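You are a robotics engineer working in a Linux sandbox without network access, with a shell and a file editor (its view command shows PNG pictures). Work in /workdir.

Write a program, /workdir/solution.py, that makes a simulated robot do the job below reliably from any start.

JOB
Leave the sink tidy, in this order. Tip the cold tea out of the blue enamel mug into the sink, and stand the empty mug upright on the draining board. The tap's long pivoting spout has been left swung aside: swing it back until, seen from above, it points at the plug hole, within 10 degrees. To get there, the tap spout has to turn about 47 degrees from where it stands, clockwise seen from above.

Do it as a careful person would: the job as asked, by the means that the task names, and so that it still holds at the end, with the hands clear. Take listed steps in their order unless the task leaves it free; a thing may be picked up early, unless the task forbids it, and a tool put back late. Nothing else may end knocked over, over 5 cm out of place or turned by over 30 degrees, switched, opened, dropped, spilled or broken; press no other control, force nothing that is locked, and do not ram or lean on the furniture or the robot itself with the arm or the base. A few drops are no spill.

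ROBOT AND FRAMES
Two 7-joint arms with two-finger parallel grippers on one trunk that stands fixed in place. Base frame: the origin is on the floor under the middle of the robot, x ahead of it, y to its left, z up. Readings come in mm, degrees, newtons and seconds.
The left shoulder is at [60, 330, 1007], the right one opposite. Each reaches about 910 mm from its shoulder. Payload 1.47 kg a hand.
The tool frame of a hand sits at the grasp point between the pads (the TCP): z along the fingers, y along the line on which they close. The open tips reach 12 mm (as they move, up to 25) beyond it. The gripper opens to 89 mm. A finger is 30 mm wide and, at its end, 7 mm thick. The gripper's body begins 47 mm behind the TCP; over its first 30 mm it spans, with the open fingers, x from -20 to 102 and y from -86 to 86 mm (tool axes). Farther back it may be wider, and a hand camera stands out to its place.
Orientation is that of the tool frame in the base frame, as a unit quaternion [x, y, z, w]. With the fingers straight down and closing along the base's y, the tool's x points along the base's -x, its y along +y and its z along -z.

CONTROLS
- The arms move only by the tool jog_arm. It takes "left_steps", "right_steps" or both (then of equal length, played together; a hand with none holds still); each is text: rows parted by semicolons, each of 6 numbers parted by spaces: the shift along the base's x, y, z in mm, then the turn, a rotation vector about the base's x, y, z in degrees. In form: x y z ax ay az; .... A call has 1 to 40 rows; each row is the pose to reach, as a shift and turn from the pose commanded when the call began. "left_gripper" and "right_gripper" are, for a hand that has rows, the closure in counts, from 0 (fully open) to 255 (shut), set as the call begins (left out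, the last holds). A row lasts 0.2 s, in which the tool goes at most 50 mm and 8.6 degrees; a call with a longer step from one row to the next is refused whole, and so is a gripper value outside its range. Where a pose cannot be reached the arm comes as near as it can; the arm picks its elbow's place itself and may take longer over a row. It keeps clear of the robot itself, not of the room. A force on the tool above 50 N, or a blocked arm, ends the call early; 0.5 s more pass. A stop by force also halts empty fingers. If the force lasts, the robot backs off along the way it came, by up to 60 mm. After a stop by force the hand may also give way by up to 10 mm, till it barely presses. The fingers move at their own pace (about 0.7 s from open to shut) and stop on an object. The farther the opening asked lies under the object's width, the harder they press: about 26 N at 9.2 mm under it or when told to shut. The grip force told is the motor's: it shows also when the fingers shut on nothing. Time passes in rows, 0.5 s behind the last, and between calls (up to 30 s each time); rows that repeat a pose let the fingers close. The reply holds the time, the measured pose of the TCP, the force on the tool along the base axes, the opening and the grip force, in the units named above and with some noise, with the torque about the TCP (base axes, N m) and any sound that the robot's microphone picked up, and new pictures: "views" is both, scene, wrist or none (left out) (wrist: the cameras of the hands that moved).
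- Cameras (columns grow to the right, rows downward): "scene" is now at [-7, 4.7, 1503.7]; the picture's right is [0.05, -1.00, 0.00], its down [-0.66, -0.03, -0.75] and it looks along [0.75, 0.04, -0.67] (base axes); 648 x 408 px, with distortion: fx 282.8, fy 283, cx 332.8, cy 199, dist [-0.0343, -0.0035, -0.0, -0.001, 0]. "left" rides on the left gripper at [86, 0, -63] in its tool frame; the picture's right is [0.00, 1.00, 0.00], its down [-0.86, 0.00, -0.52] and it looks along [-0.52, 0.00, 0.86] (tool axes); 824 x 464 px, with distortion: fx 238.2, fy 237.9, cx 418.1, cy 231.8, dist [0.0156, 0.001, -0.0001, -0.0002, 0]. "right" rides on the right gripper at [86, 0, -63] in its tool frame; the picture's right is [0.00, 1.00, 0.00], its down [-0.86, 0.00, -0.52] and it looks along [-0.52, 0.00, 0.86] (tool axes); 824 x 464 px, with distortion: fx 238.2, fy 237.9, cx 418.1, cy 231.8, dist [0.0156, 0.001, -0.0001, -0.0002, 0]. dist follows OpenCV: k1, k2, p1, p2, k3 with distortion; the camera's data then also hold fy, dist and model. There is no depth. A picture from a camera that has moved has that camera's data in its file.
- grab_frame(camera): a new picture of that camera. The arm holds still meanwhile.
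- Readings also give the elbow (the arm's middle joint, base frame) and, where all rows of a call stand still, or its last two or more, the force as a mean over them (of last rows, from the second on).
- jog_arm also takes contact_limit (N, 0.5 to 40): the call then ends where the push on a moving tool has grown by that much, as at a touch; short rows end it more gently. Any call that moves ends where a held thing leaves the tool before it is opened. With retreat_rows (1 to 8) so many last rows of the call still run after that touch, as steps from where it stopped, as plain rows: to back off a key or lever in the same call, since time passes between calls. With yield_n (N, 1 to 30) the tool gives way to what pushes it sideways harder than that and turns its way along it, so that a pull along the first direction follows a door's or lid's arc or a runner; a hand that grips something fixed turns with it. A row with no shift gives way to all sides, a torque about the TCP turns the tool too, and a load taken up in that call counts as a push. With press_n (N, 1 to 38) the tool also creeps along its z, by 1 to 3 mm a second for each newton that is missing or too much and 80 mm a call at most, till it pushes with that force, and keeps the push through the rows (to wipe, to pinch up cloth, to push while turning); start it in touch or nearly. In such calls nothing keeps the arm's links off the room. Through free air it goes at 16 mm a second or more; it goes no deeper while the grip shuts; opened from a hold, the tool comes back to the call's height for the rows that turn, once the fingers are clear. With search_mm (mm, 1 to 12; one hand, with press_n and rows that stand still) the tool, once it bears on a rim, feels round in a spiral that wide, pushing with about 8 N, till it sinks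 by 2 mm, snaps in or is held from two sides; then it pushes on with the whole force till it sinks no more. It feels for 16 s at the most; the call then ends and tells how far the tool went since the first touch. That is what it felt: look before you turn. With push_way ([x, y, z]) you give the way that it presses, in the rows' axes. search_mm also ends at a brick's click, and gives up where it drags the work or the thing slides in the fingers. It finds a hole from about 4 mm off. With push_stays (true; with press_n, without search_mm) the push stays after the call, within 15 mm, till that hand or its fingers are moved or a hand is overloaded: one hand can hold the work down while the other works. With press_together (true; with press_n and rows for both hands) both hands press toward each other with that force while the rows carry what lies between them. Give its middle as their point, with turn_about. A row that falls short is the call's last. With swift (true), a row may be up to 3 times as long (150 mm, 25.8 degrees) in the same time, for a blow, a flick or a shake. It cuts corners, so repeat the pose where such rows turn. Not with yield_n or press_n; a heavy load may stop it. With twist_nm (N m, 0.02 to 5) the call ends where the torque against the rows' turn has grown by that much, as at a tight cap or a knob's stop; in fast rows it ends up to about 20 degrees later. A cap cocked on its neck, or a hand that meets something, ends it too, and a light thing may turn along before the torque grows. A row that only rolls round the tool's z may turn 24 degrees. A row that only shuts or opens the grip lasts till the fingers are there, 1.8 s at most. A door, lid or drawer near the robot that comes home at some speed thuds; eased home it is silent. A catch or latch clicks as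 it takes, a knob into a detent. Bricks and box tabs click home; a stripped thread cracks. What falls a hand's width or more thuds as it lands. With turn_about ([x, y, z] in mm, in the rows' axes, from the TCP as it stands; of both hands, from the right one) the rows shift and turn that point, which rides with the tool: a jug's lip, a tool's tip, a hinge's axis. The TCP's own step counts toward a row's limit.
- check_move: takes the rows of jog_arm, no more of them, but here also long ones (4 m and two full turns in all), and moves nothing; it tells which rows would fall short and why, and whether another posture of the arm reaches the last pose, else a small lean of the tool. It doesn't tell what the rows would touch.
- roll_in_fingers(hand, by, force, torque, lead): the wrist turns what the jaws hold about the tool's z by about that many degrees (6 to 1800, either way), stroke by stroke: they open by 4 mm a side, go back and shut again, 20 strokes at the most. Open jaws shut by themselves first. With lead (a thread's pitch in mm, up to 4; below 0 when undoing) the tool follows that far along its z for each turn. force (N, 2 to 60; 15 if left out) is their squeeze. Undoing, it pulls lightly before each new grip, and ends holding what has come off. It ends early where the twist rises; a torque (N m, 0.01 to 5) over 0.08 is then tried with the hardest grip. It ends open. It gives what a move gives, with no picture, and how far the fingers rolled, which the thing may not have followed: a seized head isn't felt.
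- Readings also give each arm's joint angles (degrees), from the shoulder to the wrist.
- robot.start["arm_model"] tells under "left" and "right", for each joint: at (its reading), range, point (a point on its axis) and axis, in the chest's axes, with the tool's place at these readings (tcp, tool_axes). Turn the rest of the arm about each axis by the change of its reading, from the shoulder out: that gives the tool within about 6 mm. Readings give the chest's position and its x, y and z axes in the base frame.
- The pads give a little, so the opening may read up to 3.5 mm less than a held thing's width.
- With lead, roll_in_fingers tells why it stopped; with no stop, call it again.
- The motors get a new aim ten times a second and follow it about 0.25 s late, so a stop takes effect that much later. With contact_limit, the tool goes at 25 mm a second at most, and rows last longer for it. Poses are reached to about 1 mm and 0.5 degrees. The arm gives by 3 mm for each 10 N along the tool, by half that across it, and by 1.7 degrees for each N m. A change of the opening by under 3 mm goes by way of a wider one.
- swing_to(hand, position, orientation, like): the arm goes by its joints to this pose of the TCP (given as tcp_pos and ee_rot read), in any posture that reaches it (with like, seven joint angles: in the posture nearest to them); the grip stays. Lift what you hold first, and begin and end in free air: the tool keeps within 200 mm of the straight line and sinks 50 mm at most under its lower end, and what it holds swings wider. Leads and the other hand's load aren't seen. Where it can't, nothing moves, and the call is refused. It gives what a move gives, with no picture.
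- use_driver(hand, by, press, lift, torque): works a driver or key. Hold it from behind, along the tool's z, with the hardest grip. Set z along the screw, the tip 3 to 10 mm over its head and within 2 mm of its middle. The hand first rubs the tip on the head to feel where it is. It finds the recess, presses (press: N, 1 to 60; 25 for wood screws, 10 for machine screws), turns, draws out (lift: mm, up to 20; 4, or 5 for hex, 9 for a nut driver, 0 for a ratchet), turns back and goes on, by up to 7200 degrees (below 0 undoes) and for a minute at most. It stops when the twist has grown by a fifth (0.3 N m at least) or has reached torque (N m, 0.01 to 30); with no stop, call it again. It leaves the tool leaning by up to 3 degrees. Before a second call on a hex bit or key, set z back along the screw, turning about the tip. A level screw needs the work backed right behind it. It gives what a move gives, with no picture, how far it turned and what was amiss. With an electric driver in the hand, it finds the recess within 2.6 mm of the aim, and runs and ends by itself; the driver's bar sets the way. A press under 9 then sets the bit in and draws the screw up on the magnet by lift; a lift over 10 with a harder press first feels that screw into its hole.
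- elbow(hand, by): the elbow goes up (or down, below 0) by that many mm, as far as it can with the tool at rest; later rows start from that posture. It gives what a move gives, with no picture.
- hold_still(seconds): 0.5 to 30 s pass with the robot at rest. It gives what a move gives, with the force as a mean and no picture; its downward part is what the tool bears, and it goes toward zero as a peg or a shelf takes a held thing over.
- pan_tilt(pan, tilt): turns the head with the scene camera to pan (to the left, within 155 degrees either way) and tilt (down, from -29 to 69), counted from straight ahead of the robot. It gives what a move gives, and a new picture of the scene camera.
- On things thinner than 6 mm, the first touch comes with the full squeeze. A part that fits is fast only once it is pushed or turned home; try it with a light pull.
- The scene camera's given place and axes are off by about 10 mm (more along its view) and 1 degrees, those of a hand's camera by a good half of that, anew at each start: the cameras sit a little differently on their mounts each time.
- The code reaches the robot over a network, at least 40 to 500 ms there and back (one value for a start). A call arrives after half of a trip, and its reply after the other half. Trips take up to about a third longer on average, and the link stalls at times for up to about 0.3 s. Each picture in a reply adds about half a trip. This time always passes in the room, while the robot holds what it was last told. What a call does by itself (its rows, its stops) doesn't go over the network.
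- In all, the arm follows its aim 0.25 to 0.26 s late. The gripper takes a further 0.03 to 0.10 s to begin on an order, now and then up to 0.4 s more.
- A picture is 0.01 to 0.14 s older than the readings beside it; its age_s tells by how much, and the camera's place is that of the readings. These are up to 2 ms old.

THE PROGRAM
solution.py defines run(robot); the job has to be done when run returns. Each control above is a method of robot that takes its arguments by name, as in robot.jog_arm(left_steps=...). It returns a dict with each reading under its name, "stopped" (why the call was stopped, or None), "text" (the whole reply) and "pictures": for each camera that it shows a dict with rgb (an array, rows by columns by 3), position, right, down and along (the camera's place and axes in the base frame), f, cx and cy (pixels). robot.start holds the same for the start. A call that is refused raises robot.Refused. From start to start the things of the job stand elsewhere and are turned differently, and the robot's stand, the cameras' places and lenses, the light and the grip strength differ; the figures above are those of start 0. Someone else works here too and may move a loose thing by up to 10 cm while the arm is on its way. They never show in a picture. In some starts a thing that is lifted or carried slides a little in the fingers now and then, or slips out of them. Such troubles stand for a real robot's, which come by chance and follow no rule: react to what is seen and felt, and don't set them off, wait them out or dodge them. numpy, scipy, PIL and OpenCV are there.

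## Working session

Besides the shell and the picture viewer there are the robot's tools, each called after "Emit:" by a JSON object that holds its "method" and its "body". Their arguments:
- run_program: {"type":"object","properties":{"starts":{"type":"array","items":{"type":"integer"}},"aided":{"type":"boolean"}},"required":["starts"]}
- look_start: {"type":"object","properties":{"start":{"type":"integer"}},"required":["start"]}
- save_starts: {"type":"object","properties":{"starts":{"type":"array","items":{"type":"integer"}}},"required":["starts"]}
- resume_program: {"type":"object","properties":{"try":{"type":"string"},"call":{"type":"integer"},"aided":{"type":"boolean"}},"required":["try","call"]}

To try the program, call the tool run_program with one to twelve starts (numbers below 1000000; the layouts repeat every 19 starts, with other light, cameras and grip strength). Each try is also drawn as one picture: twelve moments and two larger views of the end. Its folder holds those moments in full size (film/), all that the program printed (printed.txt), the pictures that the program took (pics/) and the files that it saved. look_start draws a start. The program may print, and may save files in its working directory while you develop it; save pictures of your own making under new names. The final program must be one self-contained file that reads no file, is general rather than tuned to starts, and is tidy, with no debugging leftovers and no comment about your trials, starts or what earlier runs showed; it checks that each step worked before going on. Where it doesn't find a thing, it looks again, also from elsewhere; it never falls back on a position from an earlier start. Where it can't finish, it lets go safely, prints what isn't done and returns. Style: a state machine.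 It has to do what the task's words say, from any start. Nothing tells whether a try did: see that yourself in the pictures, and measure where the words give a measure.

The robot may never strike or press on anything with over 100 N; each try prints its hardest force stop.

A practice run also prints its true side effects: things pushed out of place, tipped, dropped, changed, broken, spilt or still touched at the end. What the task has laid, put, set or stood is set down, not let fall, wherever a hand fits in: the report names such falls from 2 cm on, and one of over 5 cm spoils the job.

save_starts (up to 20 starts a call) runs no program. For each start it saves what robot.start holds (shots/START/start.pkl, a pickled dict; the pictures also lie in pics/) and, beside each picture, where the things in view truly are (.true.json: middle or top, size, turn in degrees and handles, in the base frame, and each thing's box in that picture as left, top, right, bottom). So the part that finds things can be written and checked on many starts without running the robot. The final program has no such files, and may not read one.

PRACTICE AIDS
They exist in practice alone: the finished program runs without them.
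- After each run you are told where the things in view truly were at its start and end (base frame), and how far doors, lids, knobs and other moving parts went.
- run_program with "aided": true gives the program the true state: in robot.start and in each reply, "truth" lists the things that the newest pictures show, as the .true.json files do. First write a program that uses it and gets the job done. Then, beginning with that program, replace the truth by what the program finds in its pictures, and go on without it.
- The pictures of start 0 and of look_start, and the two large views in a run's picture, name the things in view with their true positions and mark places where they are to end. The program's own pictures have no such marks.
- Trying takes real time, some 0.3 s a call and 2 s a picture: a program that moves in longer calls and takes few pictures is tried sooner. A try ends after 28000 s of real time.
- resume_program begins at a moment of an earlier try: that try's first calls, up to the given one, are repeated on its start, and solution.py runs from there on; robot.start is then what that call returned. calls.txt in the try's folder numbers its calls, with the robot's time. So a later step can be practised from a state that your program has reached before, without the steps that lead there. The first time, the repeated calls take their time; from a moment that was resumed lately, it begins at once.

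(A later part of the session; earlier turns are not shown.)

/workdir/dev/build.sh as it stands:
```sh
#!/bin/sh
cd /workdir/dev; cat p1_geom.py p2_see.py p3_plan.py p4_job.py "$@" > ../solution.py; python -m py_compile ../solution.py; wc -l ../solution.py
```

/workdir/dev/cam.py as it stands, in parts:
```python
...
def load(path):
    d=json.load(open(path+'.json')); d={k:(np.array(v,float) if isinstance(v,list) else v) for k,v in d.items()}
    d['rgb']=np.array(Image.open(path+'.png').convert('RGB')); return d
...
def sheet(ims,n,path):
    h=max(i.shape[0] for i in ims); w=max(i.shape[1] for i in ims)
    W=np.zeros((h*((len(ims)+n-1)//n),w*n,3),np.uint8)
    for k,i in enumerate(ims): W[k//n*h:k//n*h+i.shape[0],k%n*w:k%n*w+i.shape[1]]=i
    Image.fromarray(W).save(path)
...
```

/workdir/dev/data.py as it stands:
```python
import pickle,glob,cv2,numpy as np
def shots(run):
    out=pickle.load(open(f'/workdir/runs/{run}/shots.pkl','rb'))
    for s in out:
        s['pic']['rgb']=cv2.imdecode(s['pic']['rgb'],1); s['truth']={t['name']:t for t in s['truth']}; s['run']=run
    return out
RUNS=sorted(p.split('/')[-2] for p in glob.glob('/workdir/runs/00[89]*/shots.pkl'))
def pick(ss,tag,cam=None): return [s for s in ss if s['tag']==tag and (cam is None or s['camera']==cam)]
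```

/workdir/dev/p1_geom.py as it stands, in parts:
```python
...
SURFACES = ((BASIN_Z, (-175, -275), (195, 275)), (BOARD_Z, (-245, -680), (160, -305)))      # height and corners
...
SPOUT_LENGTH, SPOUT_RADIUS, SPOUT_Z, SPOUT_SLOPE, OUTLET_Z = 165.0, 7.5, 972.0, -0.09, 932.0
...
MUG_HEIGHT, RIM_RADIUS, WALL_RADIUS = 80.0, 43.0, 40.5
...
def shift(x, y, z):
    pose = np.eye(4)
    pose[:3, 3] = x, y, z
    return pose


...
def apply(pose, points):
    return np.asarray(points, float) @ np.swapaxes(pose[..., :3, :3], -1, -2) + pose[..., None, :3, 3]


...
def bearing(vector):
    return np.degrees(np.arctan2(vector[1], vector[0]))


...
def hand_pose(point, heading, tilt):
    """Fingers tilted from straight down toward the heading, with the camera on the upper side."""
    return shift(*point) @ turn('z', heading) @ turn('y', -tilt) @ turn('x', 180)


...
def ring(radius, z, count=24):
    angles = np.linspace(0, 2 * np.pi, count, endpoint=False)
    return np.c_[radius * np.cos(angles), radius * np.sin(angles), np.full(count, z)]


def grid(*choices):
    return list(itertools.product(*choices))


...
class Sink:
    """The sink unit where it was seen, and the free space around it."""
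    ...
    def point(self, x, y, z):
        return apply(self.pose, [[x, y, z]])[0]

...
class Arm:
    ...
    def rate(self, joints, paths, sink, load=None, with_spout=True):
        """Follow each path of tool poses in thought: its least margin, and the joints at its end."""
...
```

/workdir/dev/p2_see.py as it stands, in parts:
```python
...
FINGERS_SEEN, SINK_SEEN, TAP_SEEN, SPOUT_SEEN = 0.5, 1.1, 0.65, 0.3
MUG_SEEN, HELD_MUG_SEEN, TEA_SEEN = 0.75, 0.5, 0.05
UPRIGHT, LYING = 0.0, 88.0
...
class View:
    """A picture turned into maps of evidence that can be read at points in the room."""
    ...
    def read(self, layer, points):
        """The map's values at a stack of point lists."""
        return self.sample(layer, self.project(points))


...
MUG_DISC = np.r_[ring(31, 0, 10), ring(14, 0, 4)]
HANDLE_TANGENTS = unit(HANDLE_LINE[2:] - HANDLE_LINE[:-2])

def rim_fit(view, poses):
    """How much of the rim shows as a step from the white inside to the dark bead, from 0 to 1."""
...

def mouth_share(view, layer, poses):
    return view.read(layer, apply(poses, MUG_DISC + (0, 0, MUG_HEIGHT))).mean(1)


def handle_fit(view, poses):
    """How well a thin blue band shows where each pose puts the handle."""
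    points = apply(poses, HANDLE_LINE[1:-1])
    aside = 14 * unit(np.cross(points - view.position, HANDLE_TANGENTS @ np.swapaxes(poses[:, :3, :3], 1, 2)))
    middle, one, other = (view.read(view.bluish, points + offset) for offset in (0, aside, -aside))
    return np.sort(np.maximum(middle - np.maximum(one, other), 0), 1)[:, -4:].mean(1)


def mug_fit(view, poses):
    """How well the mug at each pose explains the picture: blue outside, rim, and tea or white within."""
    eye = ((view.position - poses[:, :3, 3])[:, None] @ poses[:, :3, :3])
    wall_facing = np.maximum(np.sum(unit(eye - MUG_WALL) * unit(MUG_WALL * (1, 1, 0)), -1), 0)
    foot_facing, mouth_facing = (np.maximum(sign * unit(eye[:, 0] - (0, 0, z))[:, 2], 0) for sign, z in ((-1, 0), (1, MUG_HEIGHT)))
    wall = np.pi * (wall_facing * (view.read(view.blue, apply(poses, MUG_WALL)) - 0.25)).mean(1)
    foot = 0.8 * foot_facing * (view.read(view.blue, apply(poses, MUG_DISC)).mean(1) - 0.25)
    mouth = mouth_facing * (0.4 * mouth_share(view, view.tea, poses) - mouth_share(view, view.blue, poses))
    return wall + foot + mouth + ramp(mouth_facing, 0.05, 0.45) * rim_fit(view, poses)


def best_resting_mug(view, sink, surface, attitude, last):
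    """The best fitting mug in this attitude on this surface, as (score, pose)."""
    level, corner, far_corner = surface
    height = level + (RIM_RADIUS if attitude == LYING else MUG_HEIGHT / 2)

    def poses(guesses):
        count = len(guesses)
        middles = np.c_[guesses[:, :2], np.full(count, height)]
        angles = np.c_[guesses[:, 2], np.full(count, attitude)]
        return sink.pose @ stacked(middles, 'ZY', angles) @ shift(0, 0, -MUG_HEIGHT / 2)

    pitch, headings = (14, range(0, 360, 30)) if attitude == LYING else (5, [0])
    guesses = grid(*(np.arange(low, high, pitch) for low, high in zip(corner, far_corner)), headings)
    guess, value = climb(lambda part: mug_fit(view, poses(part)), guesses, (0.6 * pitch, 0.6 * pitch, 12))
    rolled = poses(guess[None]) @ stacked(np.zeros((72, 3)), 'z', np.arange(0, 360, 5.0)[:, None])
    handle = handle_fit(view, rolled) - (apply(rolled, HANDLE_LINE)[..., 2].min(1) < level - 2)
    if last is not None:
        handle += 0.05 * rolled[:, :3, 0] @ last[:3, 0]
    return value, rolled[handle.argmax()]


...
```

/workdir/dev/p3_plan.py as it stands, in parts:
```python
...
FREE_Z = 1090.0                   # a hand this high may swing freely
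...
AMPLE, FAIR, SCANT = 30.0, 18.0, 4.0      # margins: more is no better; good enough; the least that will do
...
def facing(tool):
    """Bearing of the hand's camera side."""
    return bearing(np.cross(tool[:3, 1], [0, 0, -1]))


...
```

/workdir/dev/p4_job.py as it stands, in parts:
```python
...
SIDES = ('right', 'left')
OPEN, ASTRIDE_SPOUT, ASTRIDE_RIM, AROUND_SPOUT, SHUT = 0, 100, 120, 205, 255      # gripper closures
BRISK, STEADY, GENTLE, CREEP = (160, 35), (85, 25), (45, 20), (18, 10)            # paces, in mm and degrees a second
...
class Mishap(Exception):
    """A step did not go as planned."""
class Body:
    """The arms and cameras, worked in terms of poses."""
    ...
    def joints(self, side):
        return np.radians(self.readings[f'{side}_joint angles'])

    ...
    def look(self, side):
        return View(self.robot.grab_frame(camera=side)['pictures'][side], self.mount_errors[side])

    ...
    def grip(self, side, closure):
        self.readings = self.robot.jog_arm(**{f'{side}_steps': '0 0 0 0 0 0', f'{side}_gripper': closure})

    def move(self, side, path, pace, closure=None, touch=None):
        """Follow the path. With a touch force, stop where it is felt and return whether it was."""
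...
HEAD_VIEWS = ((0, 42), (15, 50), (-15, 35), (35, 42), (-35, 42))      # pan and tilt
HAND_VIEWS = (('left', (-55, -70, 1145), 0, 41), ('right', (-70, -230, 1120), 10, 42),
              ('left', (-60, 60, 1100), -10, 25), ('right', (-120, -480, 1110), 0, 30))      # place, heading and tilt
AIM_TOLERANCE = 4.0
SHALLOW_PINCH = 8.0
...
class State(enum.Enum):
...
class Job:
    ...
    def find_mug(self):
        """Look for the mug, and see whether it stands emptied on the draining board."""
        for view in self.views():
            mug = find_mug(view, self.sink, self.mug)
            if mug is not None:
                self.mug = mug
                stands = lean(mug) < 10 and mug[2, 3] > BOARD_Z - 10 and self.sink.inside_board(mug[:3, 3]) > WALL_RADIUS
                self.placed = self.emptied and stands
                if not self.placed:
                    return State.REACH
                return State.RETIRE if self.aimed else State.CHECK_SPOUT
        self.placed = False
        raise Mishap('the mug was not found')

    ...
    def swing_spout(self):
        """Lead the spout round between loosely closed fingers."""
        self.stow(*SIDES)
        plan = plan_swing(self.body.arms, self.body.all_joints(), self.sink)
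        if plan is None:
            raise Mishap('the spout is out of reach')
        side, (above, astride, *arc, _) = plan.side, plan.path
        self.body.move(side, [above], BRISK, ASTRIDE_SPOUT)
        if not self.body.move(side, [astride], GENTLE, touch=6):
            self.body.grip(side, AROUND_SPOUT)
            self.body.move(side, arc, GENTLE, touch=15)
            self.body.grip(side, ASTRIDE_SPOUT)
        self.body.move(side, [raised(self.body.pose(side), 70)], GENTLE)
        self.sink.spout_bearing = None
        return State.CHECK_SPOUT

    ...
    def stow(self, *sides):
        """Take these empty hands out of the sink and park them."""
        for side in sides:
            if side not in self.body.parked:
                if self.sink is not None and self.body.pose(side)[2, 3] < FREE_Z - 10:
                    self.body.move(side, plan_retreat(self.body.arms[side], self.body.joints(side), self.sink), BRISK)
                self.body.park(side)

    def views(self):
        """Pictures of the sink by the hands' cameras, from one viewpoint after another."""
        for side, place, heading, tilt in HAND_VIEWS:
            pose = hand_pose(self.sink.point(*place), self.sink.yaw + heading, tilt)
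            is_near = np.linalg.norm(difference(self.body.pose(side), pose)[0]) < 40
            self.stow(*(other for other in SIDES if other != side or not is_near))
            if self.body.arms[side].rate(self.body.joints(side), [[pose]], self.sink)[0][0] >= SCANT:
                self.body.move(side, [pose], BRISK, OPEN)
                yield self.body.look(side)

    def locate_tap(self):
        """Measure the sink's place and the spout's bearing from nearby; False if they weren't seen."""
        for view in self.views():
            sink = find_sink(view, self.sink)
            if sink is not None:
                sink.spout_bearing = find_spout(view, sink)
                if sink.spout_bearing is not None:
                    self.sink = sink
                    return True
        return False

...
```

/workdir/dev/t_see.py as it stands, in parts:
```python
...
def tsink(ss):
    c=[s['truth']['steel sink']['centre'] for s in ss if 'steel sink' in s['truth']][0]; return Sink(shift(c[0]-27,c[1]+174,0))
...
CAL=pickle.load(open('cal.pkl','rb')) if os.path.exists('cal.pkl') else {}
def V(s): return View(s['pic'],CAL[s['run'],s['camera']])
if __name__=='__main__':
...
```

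Emit:
{"method": "run_program", "body": {"starts": [0,11,16], "aided": true}}

```text
start 0: the program ran to its end; ended at 163 s after 66 calls; force stops 0; side effects: none; picture: runs/010_start0/film.png
truly, at the start (base frame, mm): enamel mug middle [737.0, 24.0, 680.0], turned -168.0 degrees; steel sink middle [647.0, 25.0, 762.0], turned -90.0 degrees; draining board top [575.0, -305.0, 794.0], turned -90.0 degrees; tap spout middle [745.0, 42.0, 961.0], turned to 40.0 degrees (shut 0.0, open 40.0)
truly, at the end (base frame, mm): enamel mug middle [527.0, -255.0, 834.0], turned 161.0 degrees; steel sink middle [647.0, 25.0, 762.0], turned -90.0 degrees; draining board top [575.0, -305.0, 794.0], turned -90.0 degrees; tap spout middle [758.0, 109.0, 961.0], turned to -7.0 degrees (shut 0.0, open 40.0)
truly, parts that move: tap spout turns from 0 (shut) to 40 (open) degrees: 40 at the start, -7 to 40 on the way, -7 at the end; tap lever turns from 0 (shut) to 80 (open) degrees: -0 at the start, -0 to -0 on the way, -0 at the end; hand gel pump slides from 0 (shut) to 12 (open) mm: -0 at the start, -0 to -0 on the way, -0 at the end; sink drawer slides from 0 (shut) to 330 (open) mm: 0 at the start, 0 to 0 on the way, 0 at the end; foam soap pump slides from 0 (shut) to 14 (open) mm: -0 at the start, -0 to -0 on the way, -0 at the end
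, 0.36, -0.0, 0.06] cpu 1.4
       truth [737.0, 24.0, 680.0] -168.0 0
       find_mug #8 [736.8  23.4 680. ] local [ 134.1 -174.1  640. ] handle -167 lean 0 axis 0 [1.18, 0.3, -0.17, 0.0] cpu 1.3
       truth [737.0, 24.0, 680.0] -168.0 0
       find_mug #9 [736.9  24.2 680. ] local [ 134.2 -173.6  640. ] handle -167 lean 0 axis 0 [1.11, 0.48, -0.19, 0.0] cpu 1.9
  52.0 == PICK_UP
       touch False [768.3  61.2 699. ] left [-0.4 -1.   1. ] [0.7, -0.5, 0.0]
       truth [737.0, 24.0, 680.0] -168.0 0
       find_held_mug #10 [735.5  28.9 680.7] lean 3 depth 21 slant 33 moved 9 w 46.7 [0.8] cpu 0.4
  60.4 == CHECK_HOLD
       truth [741.0, 22.0, 706.0] -163.0 0
       find_held_mug #11 [739.1  26.2 705.6] lean 2 depth 20 slant 32 moved 5 w 10.9 [0.83] cpu 0.3
  60.4 == POUR
       truth [513.0, 317.0, 752.0] -173.0 3
       find_held_mug #12 [512.1 319.9 750.8] lean 2 depth 19 slant 31 moved 5 w 10.9 [0.84] cpu 0.3
  83.7 == CHECK_HOLD
       truth [515.0, 317.0, 750.0] -175.0 5
       find_held_mug #13 [515.6 313.2 745.8] lean 12 depth 13 slant 22 moved 17 w 10.5 [0.78] cpu 0.3
       shows_tea #13 False 0.00  cpu 0.0
  83.7 == STAND_ON_BOARD
       truth [523.0, -258.0, 880.0] 168.0 7
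       find_held_mug #14 [ 521.5 -262.   874.3] lean 3 depth 12 slant 20 moved 4 w 10.5 [0.8] cpu 0.4
       touch True [ 563.  -239.8  860.7] left [  0.8   0.6 -23.8] [0.1, 1.3, 0.2]
 105.5 == FIND_MUG
       truth [527.0, -255.0, 834.0] 161.0 0
       find_mug #15 [ 527.9 -255.1  834. ] local [ -73.8 -462.1  794. ] handle 163 lean 0 axis 0 [0.75, 0.3, 1.15, 0.56] cpu 1.7
 115.2 == CHECK_SPOUT
       truth [527.0, -255.0, 834.0] 161.0 0
       find_sink #16 [623.1 195.6] 0.2 [1.12] cpu 0.1
       find_spout #16 None  cpu 0.0
       truth [527.0, -255.0, 834.0] 161.0 0
       find_sink #17 [619.3 200.8] 0.0 [1.22] cpu 0.1
       find_spout #17 191.6 off 45.2  cpu 0.0
 125.5 == SWING_SPOUT
       plan_swing #17 left margin 37  cpu 0.1
       touch False [704.8  39.6 967.1] left [ 0.1 -2.  -0.4] [0.3, 0.5, 0.0]
       touch False [723.5 133.4 966.7] left [-0.3 -1.5  0. ] [-1.1, -0.3, -1.2]
 147.8 == CHECK_SPOUT
       truth [527.0, -255.0, 834.0] 161.0 0
       find_sink #18 [623.4 195.4] 0.4 [1.16] cpu 0.1
       find_spout #18 145.8 off -1.0  cpu 0.0
 156.2 == FIND_MUG
       truth [527.0, -255.0, 834.0] 161.0 0
       find_mug #19 [ 527.8 -254.3  834. ] local [ -83.4 -454.1  794. ] handle 162 lean 0 axis 0 [0.71, 0.32, 1.18, 0.56] cpu 1.9
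 158.1 == RETIRE
The sink is tidy.

start 11: the program ran to its end; ended at 128 s after 58 calls; force stops 0; side effects: none; picture: runs/010_start11/film.png
truly, at the start (base frame, mm): enamel mug middle [763.0, 194.0, 680.0], turned 72.0 degrees; steel sink middle [647.0, 75.0, 762.0], turned -90.0 degrees; draining board top [575.0, -255.0, 794.0], turned -90.0 degrees; tap spout middle [745.0, 92.0, 961.0], turned to 40.0 degrees (shut 0.0, open 40.0)
truly, at the end (base frame, mm): enamel mug middle [546.0, -211.0, 834.0], turned 75.0 degrees; steel sink middle [647.0, 75.0, 762.0], turned -90.0 degrees; draining board top [575.0, -255.0, 794.0], turned -90.0 degrees; tap spout middle [755.0, 154.0, 961.0], turned to -3.3 degrees (shut 0.0, open 40.0)
truly, parts that move: tap spout turns from 0 (shut) to 40 (open) degrees: 40 at the start, -3.3 to 40 on the way, -3.3 at the end; tap lever turns from 0 (shut) to 80 (open) degrees: -0 at the start, -0 to -0 on the way, -0 at the end; sink drawer slides from 0 (shut) to 330 (open) mm: 0 at the start, 0 to 0 on the way, 0 at the end; hand gel pump slides from 0 (shut) to 12 (open) mm: -0 at the start, -0 to -0 on the way, -0 at the end; foam soap pump slides from 0 (shut) to 14 (open) mm: -0 at the start, -0 to -0 on the way, -0 at the end
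0 facing -53  cpu 1.8
       truth [763.0, 194.0, 680.0] 72.0 0
       find_mug #6 [763.6 192.9 680. ] local [139.5 -68.  640. ] handle 65 lean 0 axis 0 [1.08, 0.34, -0.06, 0.11] cpu 1.4
       truth [763.0, 194.0, 680.0] 72.0 0
       find_mug #7 [762.9 194.  680. ] local [140.7 -67.6 640. ] handle 72 lean 0 axis 0 [1.21, 0.38, -0.19, 0.0] cpu 1.5
       truth [763.0, 194.0, 680.0] 72.0 0
       find_mug #8 [762.4 193.7 680. ] local [140.7 -68.  640. ] handle 74 lean 0 axis 0 [1.03, 0.42, -0.2, 0.01] cpu 1.5
  36.6 == PICK_UP
       touch False [729.5 157.1 697.4] left [-0.3 -0.4  2.6] [0.3, 0.1, -0.5]
       truth [763.0, 194.0, 680.0] 72.0 0
       find_held_mug #9 [764.8 192.4 680.6] lean 1 depth 22 slant 20 moved 4 w 46.7 [0.7] cpu 0.4
  44.4 == CHECK_HOLD
       truth [764.0, 190.0, 709.0] 68.0 1
       find_held_mug #10 [767.8 188.1 708.5] lean 4 depth 19 slant 18 moved 9 w 9.5 [0.76] cpu 0.4
  44.4 == POUR
       truth [500.0, 205.0, 751.0] 141.0 3
       find_held_mug #11 [502.1 205.7 749.9] lean 3 depth 21 slant 17 moved 4 w 8.6 [0.83] cpu 0.3
  65.2 == CHECK_HOLD
       truth [499.0, 204.0, 750.0] 141.0 3
       find_held_mug #12 [501.3 205.4 749.4] lean 2 depth 21 slant 16 moved 2 w 8.6 [0.81] cpu 0.3
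       shows_tea #12 False 0.00  cpu 0.0
  65.2 == STAND_ON_BOARD
       truth [545.0, -209.0, 875.0] 75.0 1
       find_held_mug #13 [ 548.2 -209.1  872.8] lean 1 depth 19 slant 16 moved 4 w 8.6 [0.76] cpu 0.3
       touch True [ 514.7 -247.9  853.8] left [ -0.6   0.6 -23.9] [-0.1, 0.2, -0.6]
  83.7 == FIND_MUG
       truth [546.0, -211.0, 834.0] 75.0 0
       find_mug #14 [ 547.5 -209.1  834. ] local [ -81.6 -467.2  794. ] handle 65 lean 0 axis 0 [0.66, 0.34, 1.15, 0.53] cpu 1.8
  91.4 == CHECK_SPOUT
       truth [546.0, -211.0, 834.0] 75.0 0
       find_sink #15 [616.3 244.3] 0.8 [1.15] cpu 0.1
       find_spout #15 192.6 off 45.4  cpu 0.0
  94.8 == SWING_SPOUT
       plan_swing #15 left margin 37  cpu 0.2
       touch False [704.8  83.2 966.9] left [-0.5 -1.2 -0.1] [-0.3, 1.0, 0.0]
       touch False [718.8 176.3 966.8] left [ 2.4  0.6 -0. ] [-0.2, -0.2, 0.5]
 115.3 == CHECK_SPOUT
       truth [546.0, -211.0, 834.0] 75.0 0
       find_sink #16 [620.9 247.8] -0.2 [1.13] cpu 0.1
       find_spout #16 149.1 off 2.8  cpu 0.0
 123.0 == FIND_MUG
       truth [546.0, -211.0, 834.0] 75.0 0
       find_mug #17 [ 547.4 -209.6  834. ] local [ -78.7 -472.1  794. ] handle 65 lean 0 axis 0 [0.68, 0.26, 1.14, 0.54] cpu 1.6
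 124.6 == RETIRE
The sink is tidy.

start 16: the program ran to its end; ended at 153 s after 65 calls; force stops 0; side effects: none; picture: runs/010_start16/film.png
truly, at the start (base frame, mm): enamel mug middle [627.0, 71.0, 680.0], turned 127.0 degrees; steel sink middle [647.0, -25.0, 762.0], turned -90.0 degrees; draining board top [575.0, -355.0, 794.0], turned -90.0 degrees; tap spout middle [745.0, -8.0, 961.0], turned to 40.0 degrees (shut 0.0, open 40.0)
truly, at the end (base frame, mm): enamel mug middle [491.0, -284.0, 834.0], turned 78.0 degrees; steel sink middle [647.0, -25.0, 762.0], turned -90.0 degrees; draining board top [575.0, -355.0, 794.0], turned -90.0 degrees; tap spout middle [753.0, 52.0, 961.0], turned to -1.4 degrees (shut 0.0, open 40.0)
truly, parts that move: tap spout turns from 0 (shut) to 40 (open) degrees: 40 at the start, -1.4 to 40 on the way, -1.4 at the end; tap lever turns from 0 (shut) to 80 (open) degrees: -0 at the start, -0 to -0 on the way, -0 at the end; sink drawer slides from 0 (shut) to 330 (open) mm: 0 at the start, 0 to 0 on the way, 0 at the end; centre sink door turns from 0 (shut) to 100 (open) degrees: 0 at the start, 0 to 0 on the way, 0 at the end; hand gel pump slides from 0 (shut) to 12 (open) mm: -0 at the start, -0 to -0 on the way, -0 at the end; foam soap pump slides from 0 (shut) to 14 (open) mm: -0 at the start, -0 to -0 on the way, -0 at the end
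 127 lean 0 axis 0 [0.88, 0.33, -0.14, 0.04] cpu 1.5
       truth [627.0, 71.0, 680.0] 127.0 0
       find_mug #8 [627.6  70.7 680. ] local [ 33.8 -80.5 640. ] handle 128 lean 0 axis 0 [1.16, 0.31, -0.19, 0.0] cpu 1.6
       truth [627.0, 71.0, 680.0] 127.0 0
       find_mug #9 [628.8  70.5 680. ] local [ 33.6 -81.6 640. ] handle 122 lean 0 axis 0 [1.02, 0.5, -0.2, 0.0] cpu 2.0
  51.0 == PICK_UP
       touch False [624.1  23.8 700.7] left [-0.7 -0.1 -0.7] [0.1, -0.2, 0.2]
       truth [627.0, 71.0, 680.0] 127.0 0
       find_held_mug #10 [628.7  69.6 679. ] lean 1 depth 18 slant 18 moved 3 w 47.0 [0.67] cpu 0.2
  58.7 == CHECK_HOLD
       truth [631.0, 69.0, 704.0] 121.0 1
       find_held_mug #11 [629.7  67.7 703.7] lean 1 depth 19 slant 20 moved 4 w 9.7 [0.77] cpu 0.4
  58.7 == POUR
       truth [497.0, 88.0, 752.0] 150.0 1
       find_held_mug #12 [497.2  86.  751.4] lean 1 depth 19 slant 20 moved 2 w 9.7 [0.82] cpu 0.2
  77.9 == CHECK_HOLD
       truth [497.0, 89.0, 751.0] 150.0 1
       find_held_mug #13 [498.2  87.1 750.6] lean 2 depth 19 slant 19 moved 2 w 9.7 [0.79] cpu 0.4
       shows_tea #13 False 0.00  cpu 0.0
  77.9 == STAND_ON_BOARD
       truth [498.0, -281.0, 871.0] 78.0 8
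       find_held_mug #14 [ 499.2 -281.7  868.5] lean 10 depth 15 slant 9 moved 13 w 8.0 [0.84] cpu 0.3
       touch True [ 454.7 -309.   858.3] left [  0.5   0.5 -23.9] [-0.2, -0.4, -0.7]
  96.2 == FIND_MUG
       truth [491.0, -284.0, 834.0] 78.0 0
       find_mug #15 [ 490.8 -279.3  834. ] local [-115.7 -432.3  794. ] handle 93 lean 0 axis 0 [0.65, 0.38, 1.09, 0.46] cpu 1.9
 107.7 == CHECK_SPOUT
       truth [491.0, -284.0, 834.0] 78.0 0
       find_sink #16 [624.1 145.5] 0.4 [0.94] cpu 0.1
       find_spout #16 None  cpu 0.0
       truth [491.0, -284.0, 834.0] 78.0 0
       find_sink #17 [610.5 140.9] 0.7 [0.79] cpu 0.1
       find_spout #17 191.2 off 44.1  cpu 0.0
 117.5 == SWING_SPOUT
       plan_swing #17 left margin 35  cpu 0.1
       touch False [696.5 -18.9 965.8] left [ 1.  -0.1  0.9] [0.6, 0.6, -0.4]
       touch False [716.1  72.7 968.4] left [-0.9  0.5 -1.7] [-0.2, -0.6, -0.5]
 138.6 == CHECK_SPOUT
       truth [491.0, -284.0, 834.0] 78.0 0
       find_sink #18 [624.4 144.8] 0.5 [0.97] cpu 0.1
       find_spout #18 150.7 off 3.8  cpu 0.0
 147.2 == FIND_MUG
       truth [491.0, -284.0, 834.0] 78.0 0
       find_mug #19 [ 490.2 -278.9  834. ] local [-136.5 -438.3  794. ] handle 96 lean 0 axis 0 [0.65, 0.3, 1.09, 0.37] cpu 1.7
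 148.9 == RETIRE
The sink is tidy.
```

```bash
cd /workdir/dev; export OMP_NUM_THREADS=1; head -22 ../runs/010_start16/printed.txt; cat > t_v.py <<'E'
from t_see import *; from cam import sheet
ims=[]
for r,ks in (('010_start0',(16,17,18)),('010_start16',(16,17,18))):
    ss=shots(r)
    for k in ks: ims.append(ss[k]['pic']['rgb'][:, 80:740])
sheet(ims,3,'/tmp/s.png')
E
python t_v.py
```

```text
   0.0 == SURVEY
       truth [627.0, 71.0, 680.0] 127.0 0
       truth [627.0, 71.0, 680.0] 127.0 0
       find_mount_error #1 [-5.3  5.2 11.8] [0.67] cpu 0.4
       truth [627.0, 71.0, 680.0] 127.0 0
       truth [627.0, 71.0, 680.0] 127.0 0
       find_mount_error #3 [ 0.7 -1.8  9. ] [0.84] cpu 0.4
       find_sink #3 [593.9 135.1] -0.4 [1.4] cpu 0.3
       truth [627.0, 71.0, 680.0] 127.0 0
       find_sink #4 [623.5 145.5] 0.4 [0.86] cpu 0.1
       find_spout #4 None  cpu 0.0
       truth [627.0, 71.0, 680.0] 127.0 0
       find_sink #5 [602.7 138.2] 0.6 [0.68] cpu 0.1
       find_spout #5 190.7 off 43.7  cpu 0.0
  21.9 == FIND_MUG
       truth [627.0, 71.0, 680.0] 127.0 0
       find_mug #6 [634.4  71.1 680. ] local [ 40.5 -80.3 640. ] handle 127 lean 0 axis 0 [0.88, 0.35, 0.13, 0.19] cpu 2.0
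  28.0 == REACH
       plan_grasp #6 left margin 30 slant 20 facing -23  cpu 2.8
       truth [627.0, 71.0, 680.0] 127.0 0
       find_mug #7 [629.5  70.4 680. ] local [ 35.6 -81.  640. ] handle 127 lean 0 axis 0 [0.88, 0.33, -0.14, 0.04] cpu 1.5
       truth [627.0, 71.0, 680.0] 127.0 0
```

View /tmp/s.png

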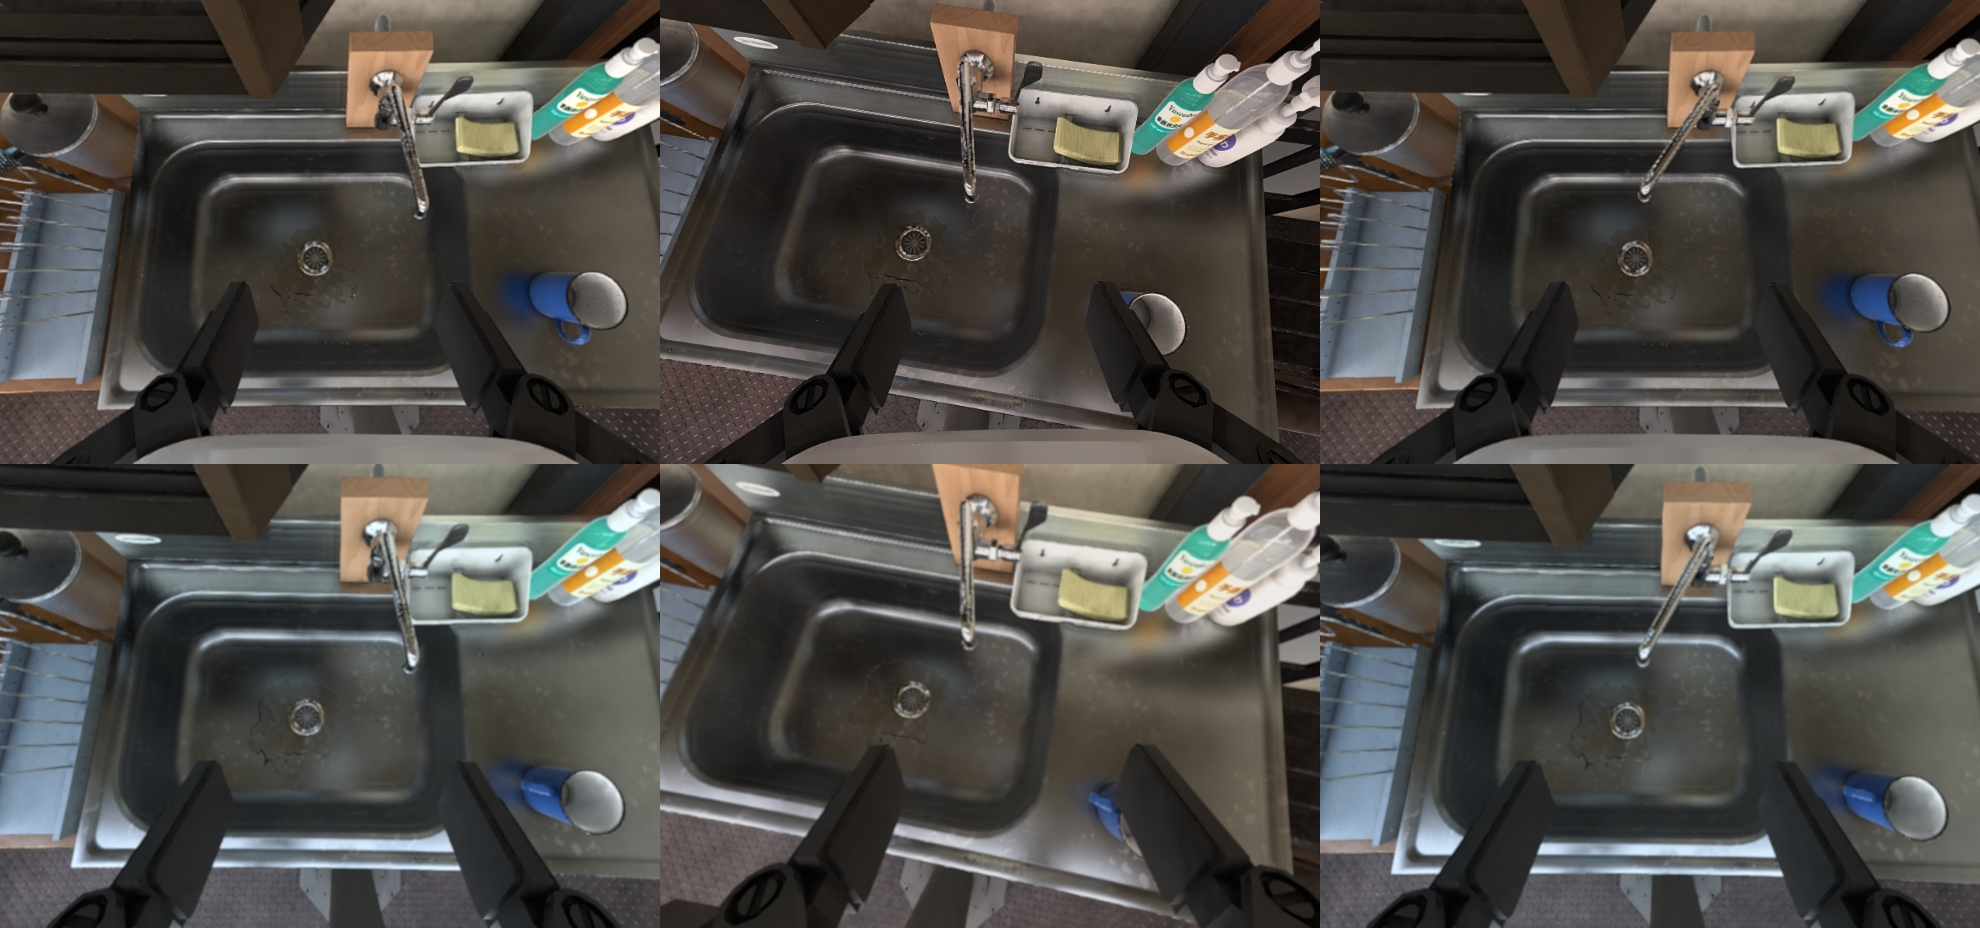

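```bash
cd /workdir/dev; export OMP_NUM_THREADS=1; python - <<'E'
s=open('p4_job.py').read()
a=s.index("HAND_VIEWS ="); b=s.index("AIM_TOLERANCE =")
s=s[:a]+'''# Viewpoints of the hands: the side, and the place, heading and tilt in the sink's frame.
TAP_VIEWS = (('left', (0, -115, 1080), 0, 50), ('right', (0, -150, 1080), 0, 50), ('left', (-55, -70, 1145), 0, 48))
MUG_VIEWS = (('left', (-55, -70, 1145), 0, 41), ('right', (-120, -480, 1110), 0, 30),
             ('left', (-60, 60, 1100), -10, 25), ('right', (-110, -150, 1090), 20, 25))
'''+s[b:]
s=s.replace("for view in self.views():\n            mug","for view in self.views(MUG_VIEWS):\n            mug").replace("for view in self.views():\n            sink","for view in self.views(TAP_VIEWS):\n            sink")
a=s.index("    def views(self)"); b=s.index("    def locate_tap")
s=s[:a]+'''    def views(self, viewpoints):
        """Pictures by the hands' cameras, from one viewpoint after another."""
        for side, place, heading, tilt in viewpoints:
            pose = hand_pose(self.sink.point(*place), self.sink.yaw + heading, tilt)
            self.stow(*(other for other in SIDES if other != side))
            if self.body.pose(side)[2, 3] < SPOUT_Z + 50 or self.margin(side, [pose]) < FAIR:
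                self.stow(side)
            if self.margin(side, [pose]) >= SCANT:
                self.body.move(side, [pose], BRISK, OPEN)
                yield self.body.look(side)

    def margin(self, side, path):
        return self.body.arms[side].rate(self.body.joints(side), [path], self.sink)[0][0]

'''+s[b:]
s=s.replace("        self.sink.spout_bearing = None\n        return State.CHECK_SPOUT","        self.sink.spout_bearing = facing(self.body.pose(side)) + 180\n        return State.CHECK_SPOUT")
s=s.replace("< FREE_Z - 10:","< FREE_Z - 20:")
open('p4_job.py','w').write(s)
s=open('t_see.py').read()
s=s.replace("def V(s): return View(s['pic'],CAL[s['run'],s['camera']])","def V(s): return View(s['pic'],s['err'] if 'err' in s else CAL[s['run'],s['camera']])")
open('t_see.py','w').write(s)
E
cat > t_mug.py <<'E'
import t_see,json,cam
from t_see import *
def parts(v,P):
    P=P[None]; inner=v.read(v.detail,apply(P,np.r_[ring(22,80,10),ring(10,80,4)])).mean()
    return np.array([mug_fit(v,P)[0],rim_fit(v,P)[0],inner,mouth_share(v,v.detail,P)[0],handle_fit(v,P)[0]])*100
def best(v,S,only=None):
    f=[best_resting_mug(v,S,su,at,None) for su,at in grid(SURFACES if only is None else SURFACES[only:only+1],(UPRIGHT,LYING))]; return f
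for r in RUNS[:16:2]:
    ss=shots(r); S=tsink(ss); o=r[4:]
    for tag,c,b in (('survey','left',0),('entry',None,0),('near',None,0),('placed',None,1)):
        v=V(pick(ss,tag,c)[0]); o+=' %s'%parts(v,best(v,S,b)[0][1]).astype(int)
    o+=' || '
    for tag,c in (('spoutview',None),('spoutabove2',None),('end','left')):
        v=V(pick(ss,tag,c)[0]); o+=' %s'%parts(v,best(v,S,0)[0][1]).astype(int)
    print(o,flush=True)
S=Sink(shift(570,149,0))
for n in ('042_right','046_right','051_right','067_left','071_left','073_left','084_left'):
    v=View(cam.load('../runs/006_start3/pics/'+n)); print(n,[(apply(p,[[16,0,40]])[0],round(bearing(p[:3,2])),parts(v,p).astype(int)) for val,p in best(v,S,0)])
E
python - <<'E'
import json
print([ (t['name'],t.get('centre')) for t in json.load(open('/workdir/shots/3/pics/000_scene.true.json'))['things']])
E
python t_mug.py; grep -n look ../runs/006_start3/printed.txt | cut -c1-170 | head -24
```

```text
[('enamel mug', [553.0, 11.0, 680.0]), ('steel sink', [597.0, 25.0, 762.0]), ('draining board', None), ('tap spout', [695.0, 42.0, 961.0])]
start10 [92 68 38 39 25] [113  89  17  41  45] [101  89  18  23  35] [99 99 20  6 47] ||  [46 47 54 50  0] [42 45 67 72  0] [44 53 70 74  0]
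start12 [82 65 29 49 30] [118  94  15  44  76] [101  90  19  18   1] [100 100  15  14  52] ||  [58 60 50 63  0] [48 52 76 58  3] [60 67 62 69  0]
start4 [77 65 45 36 35] [113  88  17  34  72] [105  92  19  20   0] [100 100  15   8  52] ||  [48 50 58 58  0] [33 33  9 30  2] [60 68 61 48  0]
start13 [105  70  33  33  17] [98 84 33 17 39] [109  91  18  29  61] [100 100  17  10  78] ||  [46 48 69 64  0] [42 46 71 60  0] [45 53 58 63  0]
start15 [93 59 38 35 18] [100  71   9   5  44] [101  88   8   2  55] [96 96  7 16 56] ||  [45 47 39 40  0] [35 39 48 51  0] [56 63 57 41  0]
start17 [75 59 35 24 18] [106  83  21  42  76] [101  89   9  16  59] [99 99 16  7 66] ||  [48 50 44 56  0] [40 44 63 45  1] [53 61 63 59  0]
start19 [111  69  31  34  70] [100  73  18   9  40] [110  92   4  24  56] [98 98 12 12 58] ||  [52 53 62 65  0] [38 38 57 36  4] [56 64 65 62  0]
start22 [103  69  23  22  15] [117  92  13  46  80] [104  89  17  14  86] [100 100   9  16  84] ||  [49 50 64 54  0] [43 47 81 53  1] [65 72 66 61  0]
042_right [(array([584.2, 238.4, 680. ]), 0, array([0, 0, 0, 0, 0])), (array([ 359.6, -170.8,  673.8]), 61, array([-8,  0,  0,  0,  0]))]
046_right [(array([594.6, 176.8, 680. ]), 0, array([0, 0, 0, 0, 0])), (array([ 758.3, -123.7,  673.8]), 116, array([-9,  0,  0,  0,  0]))]
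051_right [(array([422.1,  73.4, 680. ]), 0, array([43, 13, 19, 26, 25])), (array([434.2, 140.2, 691. ]), 35, array([51,  8, 11, 19, 26]))]
067_left [(array([741.5,  35.4, 680. ]), 0, array([28, 28, 36, 27,  0])), (array([425.4, 124.1, 699. ]), -64, array([48, 68, 21, 44, 71]))]
071_left [(array([508.5,  16.8, 680. ]), 0, array([44, 53, 66, 54,  0])), (array([460.8,  25.1, 673.8]), -9, array([33, 51, 50, 47,  0]))]
073_left [(array([484.6,  59.4, 680. ]), 0, array([41, 49, 50, 54, 24])), (array([429.3,  99.1, 698. ]), -28, array([45, 44, 49, 57, 53]))]
084_left [(array([582.1, 189.8, 680. ]), 0, array([34, 37, 64, 50,  0])), (array([448.8, -18.6, 693.3]), 24, array([16, 35,  3, 15,  0]))]
5:   look entry {'name': 'enamel mug', 'centre': [553.0, 11.0, 680.0], 'size': [118.0, 86.0, 80.0], 'yaw': 69.0, 'tilt': 0, 'foot_top_z': [640.0, 720.0], 'handles': [[573
7:   look hover {'name': 'enamel mug', 'centre': [553.0, 11.0, 680.0], 'size': [118.0, 86.0, 80.0], 'yaw': 69.0, 'tilt': 0, 'foot_top_z': [640.0, 720.0], 'handles': [[573
9:   look near {'name': 'enamel mug', 'centre': [553.0, 11.0, 680.0], 'size': [118.0, 86.0, 80.0], 'yaw': 69.0, 'tilt': 0, 'foot_top_z': [640.0, 720.0], 'handles': [[573.
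12:   look at {'name': 'enamel mug', 'centre': [553.0, 11.0, 680.0], 'size': [118.0, 86.0, 80.0], 'yaw': 69.0, 'tilt': 0, 'foot_top_z': [640.0, 720.0], 'handles': [[573.0
14:   look gripped {'name': 'enamel mug', 'centre': [556.0, 11.0, 681.0], 'size': [118.0, 86.0, 80.0], 'yaw': 71.0, 'tilt': 2, 'foot_top_z': [639.0, 724.0], 'handles': [[
17:   look lifted {'name': 'enamel mug', 'centre': [552.0, 13.0, 701.0], 'size': [118.0, 86.0, 80.0], 'yaw': 70.0, 'tilt': 5, 'foot_top_z': [655.0, 747.0], 'handles': [[5
43:   look upright {'name': 'enamel mug', 'centre': [429.0, 121.0, 693.0], 'size': [118.0, 86.0, 80.0], 'yaw': -157.0, 'tilt': 88, 'foot_top_z': [619.0, 767.0], 'handles'
46:   look  {'name': 'enamel mug', 'centre': [414.0, 113.0, 688.0], 'size': [118.0, 86.0, 80.0], 'yaw': -155.0, 'tilt': 88, 'foot_top_z': [623.0, 754.0], 'handles': [[372
49:   look  {'name': 'enamel mug', 'centre': [414.0, 113.0, 688.0], 'size': [118.0, 86.0, 80.0], 'yaw': -155.0, 'tilt': 88, 'foot_top_z': [623.0, 754.0], 'handles': [[372
52:   look  {'name': 'enamel mug', 'centre': [414.0, 113.0, 688.0], 'size': [118.0, 86.0, 80.0], 'yaw': -155.0, 'tilt': 88, 'foot_top_z': [623.0, 754.0], 'handles': [[372
55:   look  {'name': 'enamel mug', 'centre': [414.0, 113.0, 688.0], 'size': [118.0, 86.0, 80.0], 'yaw': -155.0, 'tilt': 88, 'foot_top_z': [623.0, 754.0], 'handles': [[372
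58:   look  {'name': 'enamel mug', 'centre': [414.0, 113.0, 688.0], 'size': [118.0, 86.0, 80.0], 'yaw': -155.0, 'tilt': 88, 'foot_top_z': [623.0, 754.0], 'handles': [[372
61:   look back {'name': 'enamel mug', 'centre': [414.0, 113.0, 688.0], 'size': [118.0, 86.0, 80.0], 'yaw': -155.0, 'tilt': 88, 'foot_top_z': [623.0, 754.0], 'handles': [
63:   look over {'name': 'enamel mug', 'centre': [414.0, 113.0, 688.0], 'size': [118.0, 86.0, 80.0], 'yaw': -155.0, 'tilt': 88, 'foot_top_z': [623.0, 754.0], 'handles': [
66:   look down {'name': 'enamel mug', 'centre': [414.0, 113.0, 688.0], 'size': [118.0, 86.0, 80.0], 'yaw': -155.0, 'tilt': 88, 'foot_top_z': [623.0, 754.0], 'handles': [
68:   look released {'name': 'enamel mug', 'centre': [414.0, 113.0, 688.0], 'size': [118.0, 86.0, 80.0], 'yaw': -155.0, 'tilt': 88, 'foot_top_z': [623.0, 754.0], 'handles
70:   look placed {'name': 'enamel mug', 'centre': [414.0, 113.0, 688.0], 'size': [118.0, 86.0, 80.0], 'yaw': -155.0, 'tilt': 88, 'foot_top_z': [623.0, 754.0], 'handles':
74:   look spout {'name': 'enamel mug', 'centre': [414.0, 113.0, 688.0], 'size': [118.0, 86.0, 80.0], 'yaw': -155.0, 'tilt': 88, 'foot_top_z': [623.0, 754.0], 'handles': 
77:   look  {'name': 'enamel mug', 'centre': [414.0, 113.0, 688.0], 'size': [118.0, 86.0, 80.0], 'yaw': -155.0, 'tilt': 88, 'foot_top_z': [623.0, 754.0], 'handles': [[372
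79:   look  {'name': 'enamel mug', 'centre': [414.0, 113.0, 688.0], 'size': [118.0, 86.0, 80.0], 'yaw': -155.0, 'tilt': 88, 'foot_top_z': [623.0, 754.0], 'handles': [[372
81:   look  {'name': 'enamel mug', 'centre': [414.0, 113.0, 688.0], 'size': [118.0, 86.0, 80.0], 'yaw': -155.0, 'tilt': 88, 'foot_top_z': [623.0, 754.0], 'handles': [[372
83:   look  {'name': 'enamel mug', 'centre': [414.0, 113.0, 688.0], 'size': [118.0, 86.0, 80.0], 'yaw': -155.0, 'tilt': 88, 'foot_top_z': [623.0, 754.0], 'handles': [[372
85:   look  {'name': 'enamel mug', 'centre': [414.0, 113.0, 688.0], 'size': [118.0, 86.0, 80.0], 'yaw': -155.0, 'tilt': 88, 'foot_top_z': [623.0, 754.0], 'handles': [[372
88:   look  {'name': 'enamel mug', 'centre': [414.0, 113.0, 688.0], 'size': [118.0, 86.0, 80.0], 'yaw': -155.0, 'tilt': 88, 'foot_top_z': [623.0, 754.0], 'handles': [[372
```

```bash
cd /workdir/dev; export OMP_NUM_THREADS=1; python - <<'E'
s=open('p2_see.py').read()
s=s.replace("""    mouth = mouth_facing * (0.4 * mouth_share(view, view.tea, poses) - mouth_share(view, view.blue, poses))
    return wall + foot + mouth + ramp""","""    tea, blue, detail = (view.read(layer, apply(poses, MUG_MOUTH)).mean(1) for layer in (view.tea, view.blue, view.detail))
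    mouth = mouth_facing * (0.4 * tea - blue - 0.6 * np.maximum(detail - 0.35, 0))
    return wall + foot + mouth + ramp""")
a=s.index("def mouth_share"); b=s.index("def handle_fit"); s=s[:a]+s[b:]
s=s.replace("HANDLE_TANGENTS =","MUG_MOUTH = MUG_DISC + (0, 0, MUG_HEIGHT)\nHANDLE_TANGENTS =")
s=s.replace("""    if last is not None:
        handle += 0.05 * rolled[:, :3, 0] @ last[:3, 0]
    return value, rolled[handle.argmax()]""","""    likeness = 0 if last is None else rolled[:, :3, 0] @ last[:3, 0]
    return value + 0.4 * min(handle.max(), 0.5), rolled[np.argmax(handle + 0.05 * likeness)]""")
s=s.replace("MUG_SEEN, HELD_MUG_SEEN, TEA_SEEN = 0.75,","MUG_SEEN, HELD_MUG_SEEN, TEA_SEEN = 0.68,")
open('p2_see.py','w').write(s)
E
cat > drop.py <<'E'


# ---- development only: let the mug go once while tipping, to practise the recovery
_move2 = Body.move; _dropped = []
def move(self, side, path, pace, closure=None, touch=None):
    if _state == 'pour' and len(path) == 8 and not _dropped:
        k = (3, 4, 5, 6, 8)[int(abs(self.robot.start['left_tcp_pos'][0]) * 10) % 5]; _dropped.append(k)
        _move2(self, side, path[:k], pace); print('       DROP at', k * 115 / 8); self.grip(side, 120); self.grip(side, 255)
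        raise Mishap('injected drop')
    return _move2(self, side, path, pace, closure, touch)
Body.move = move
MOST_VISITS = 4
E
./build.sh tracing.py drop.py
```

```text
1082 ../solution.py
```

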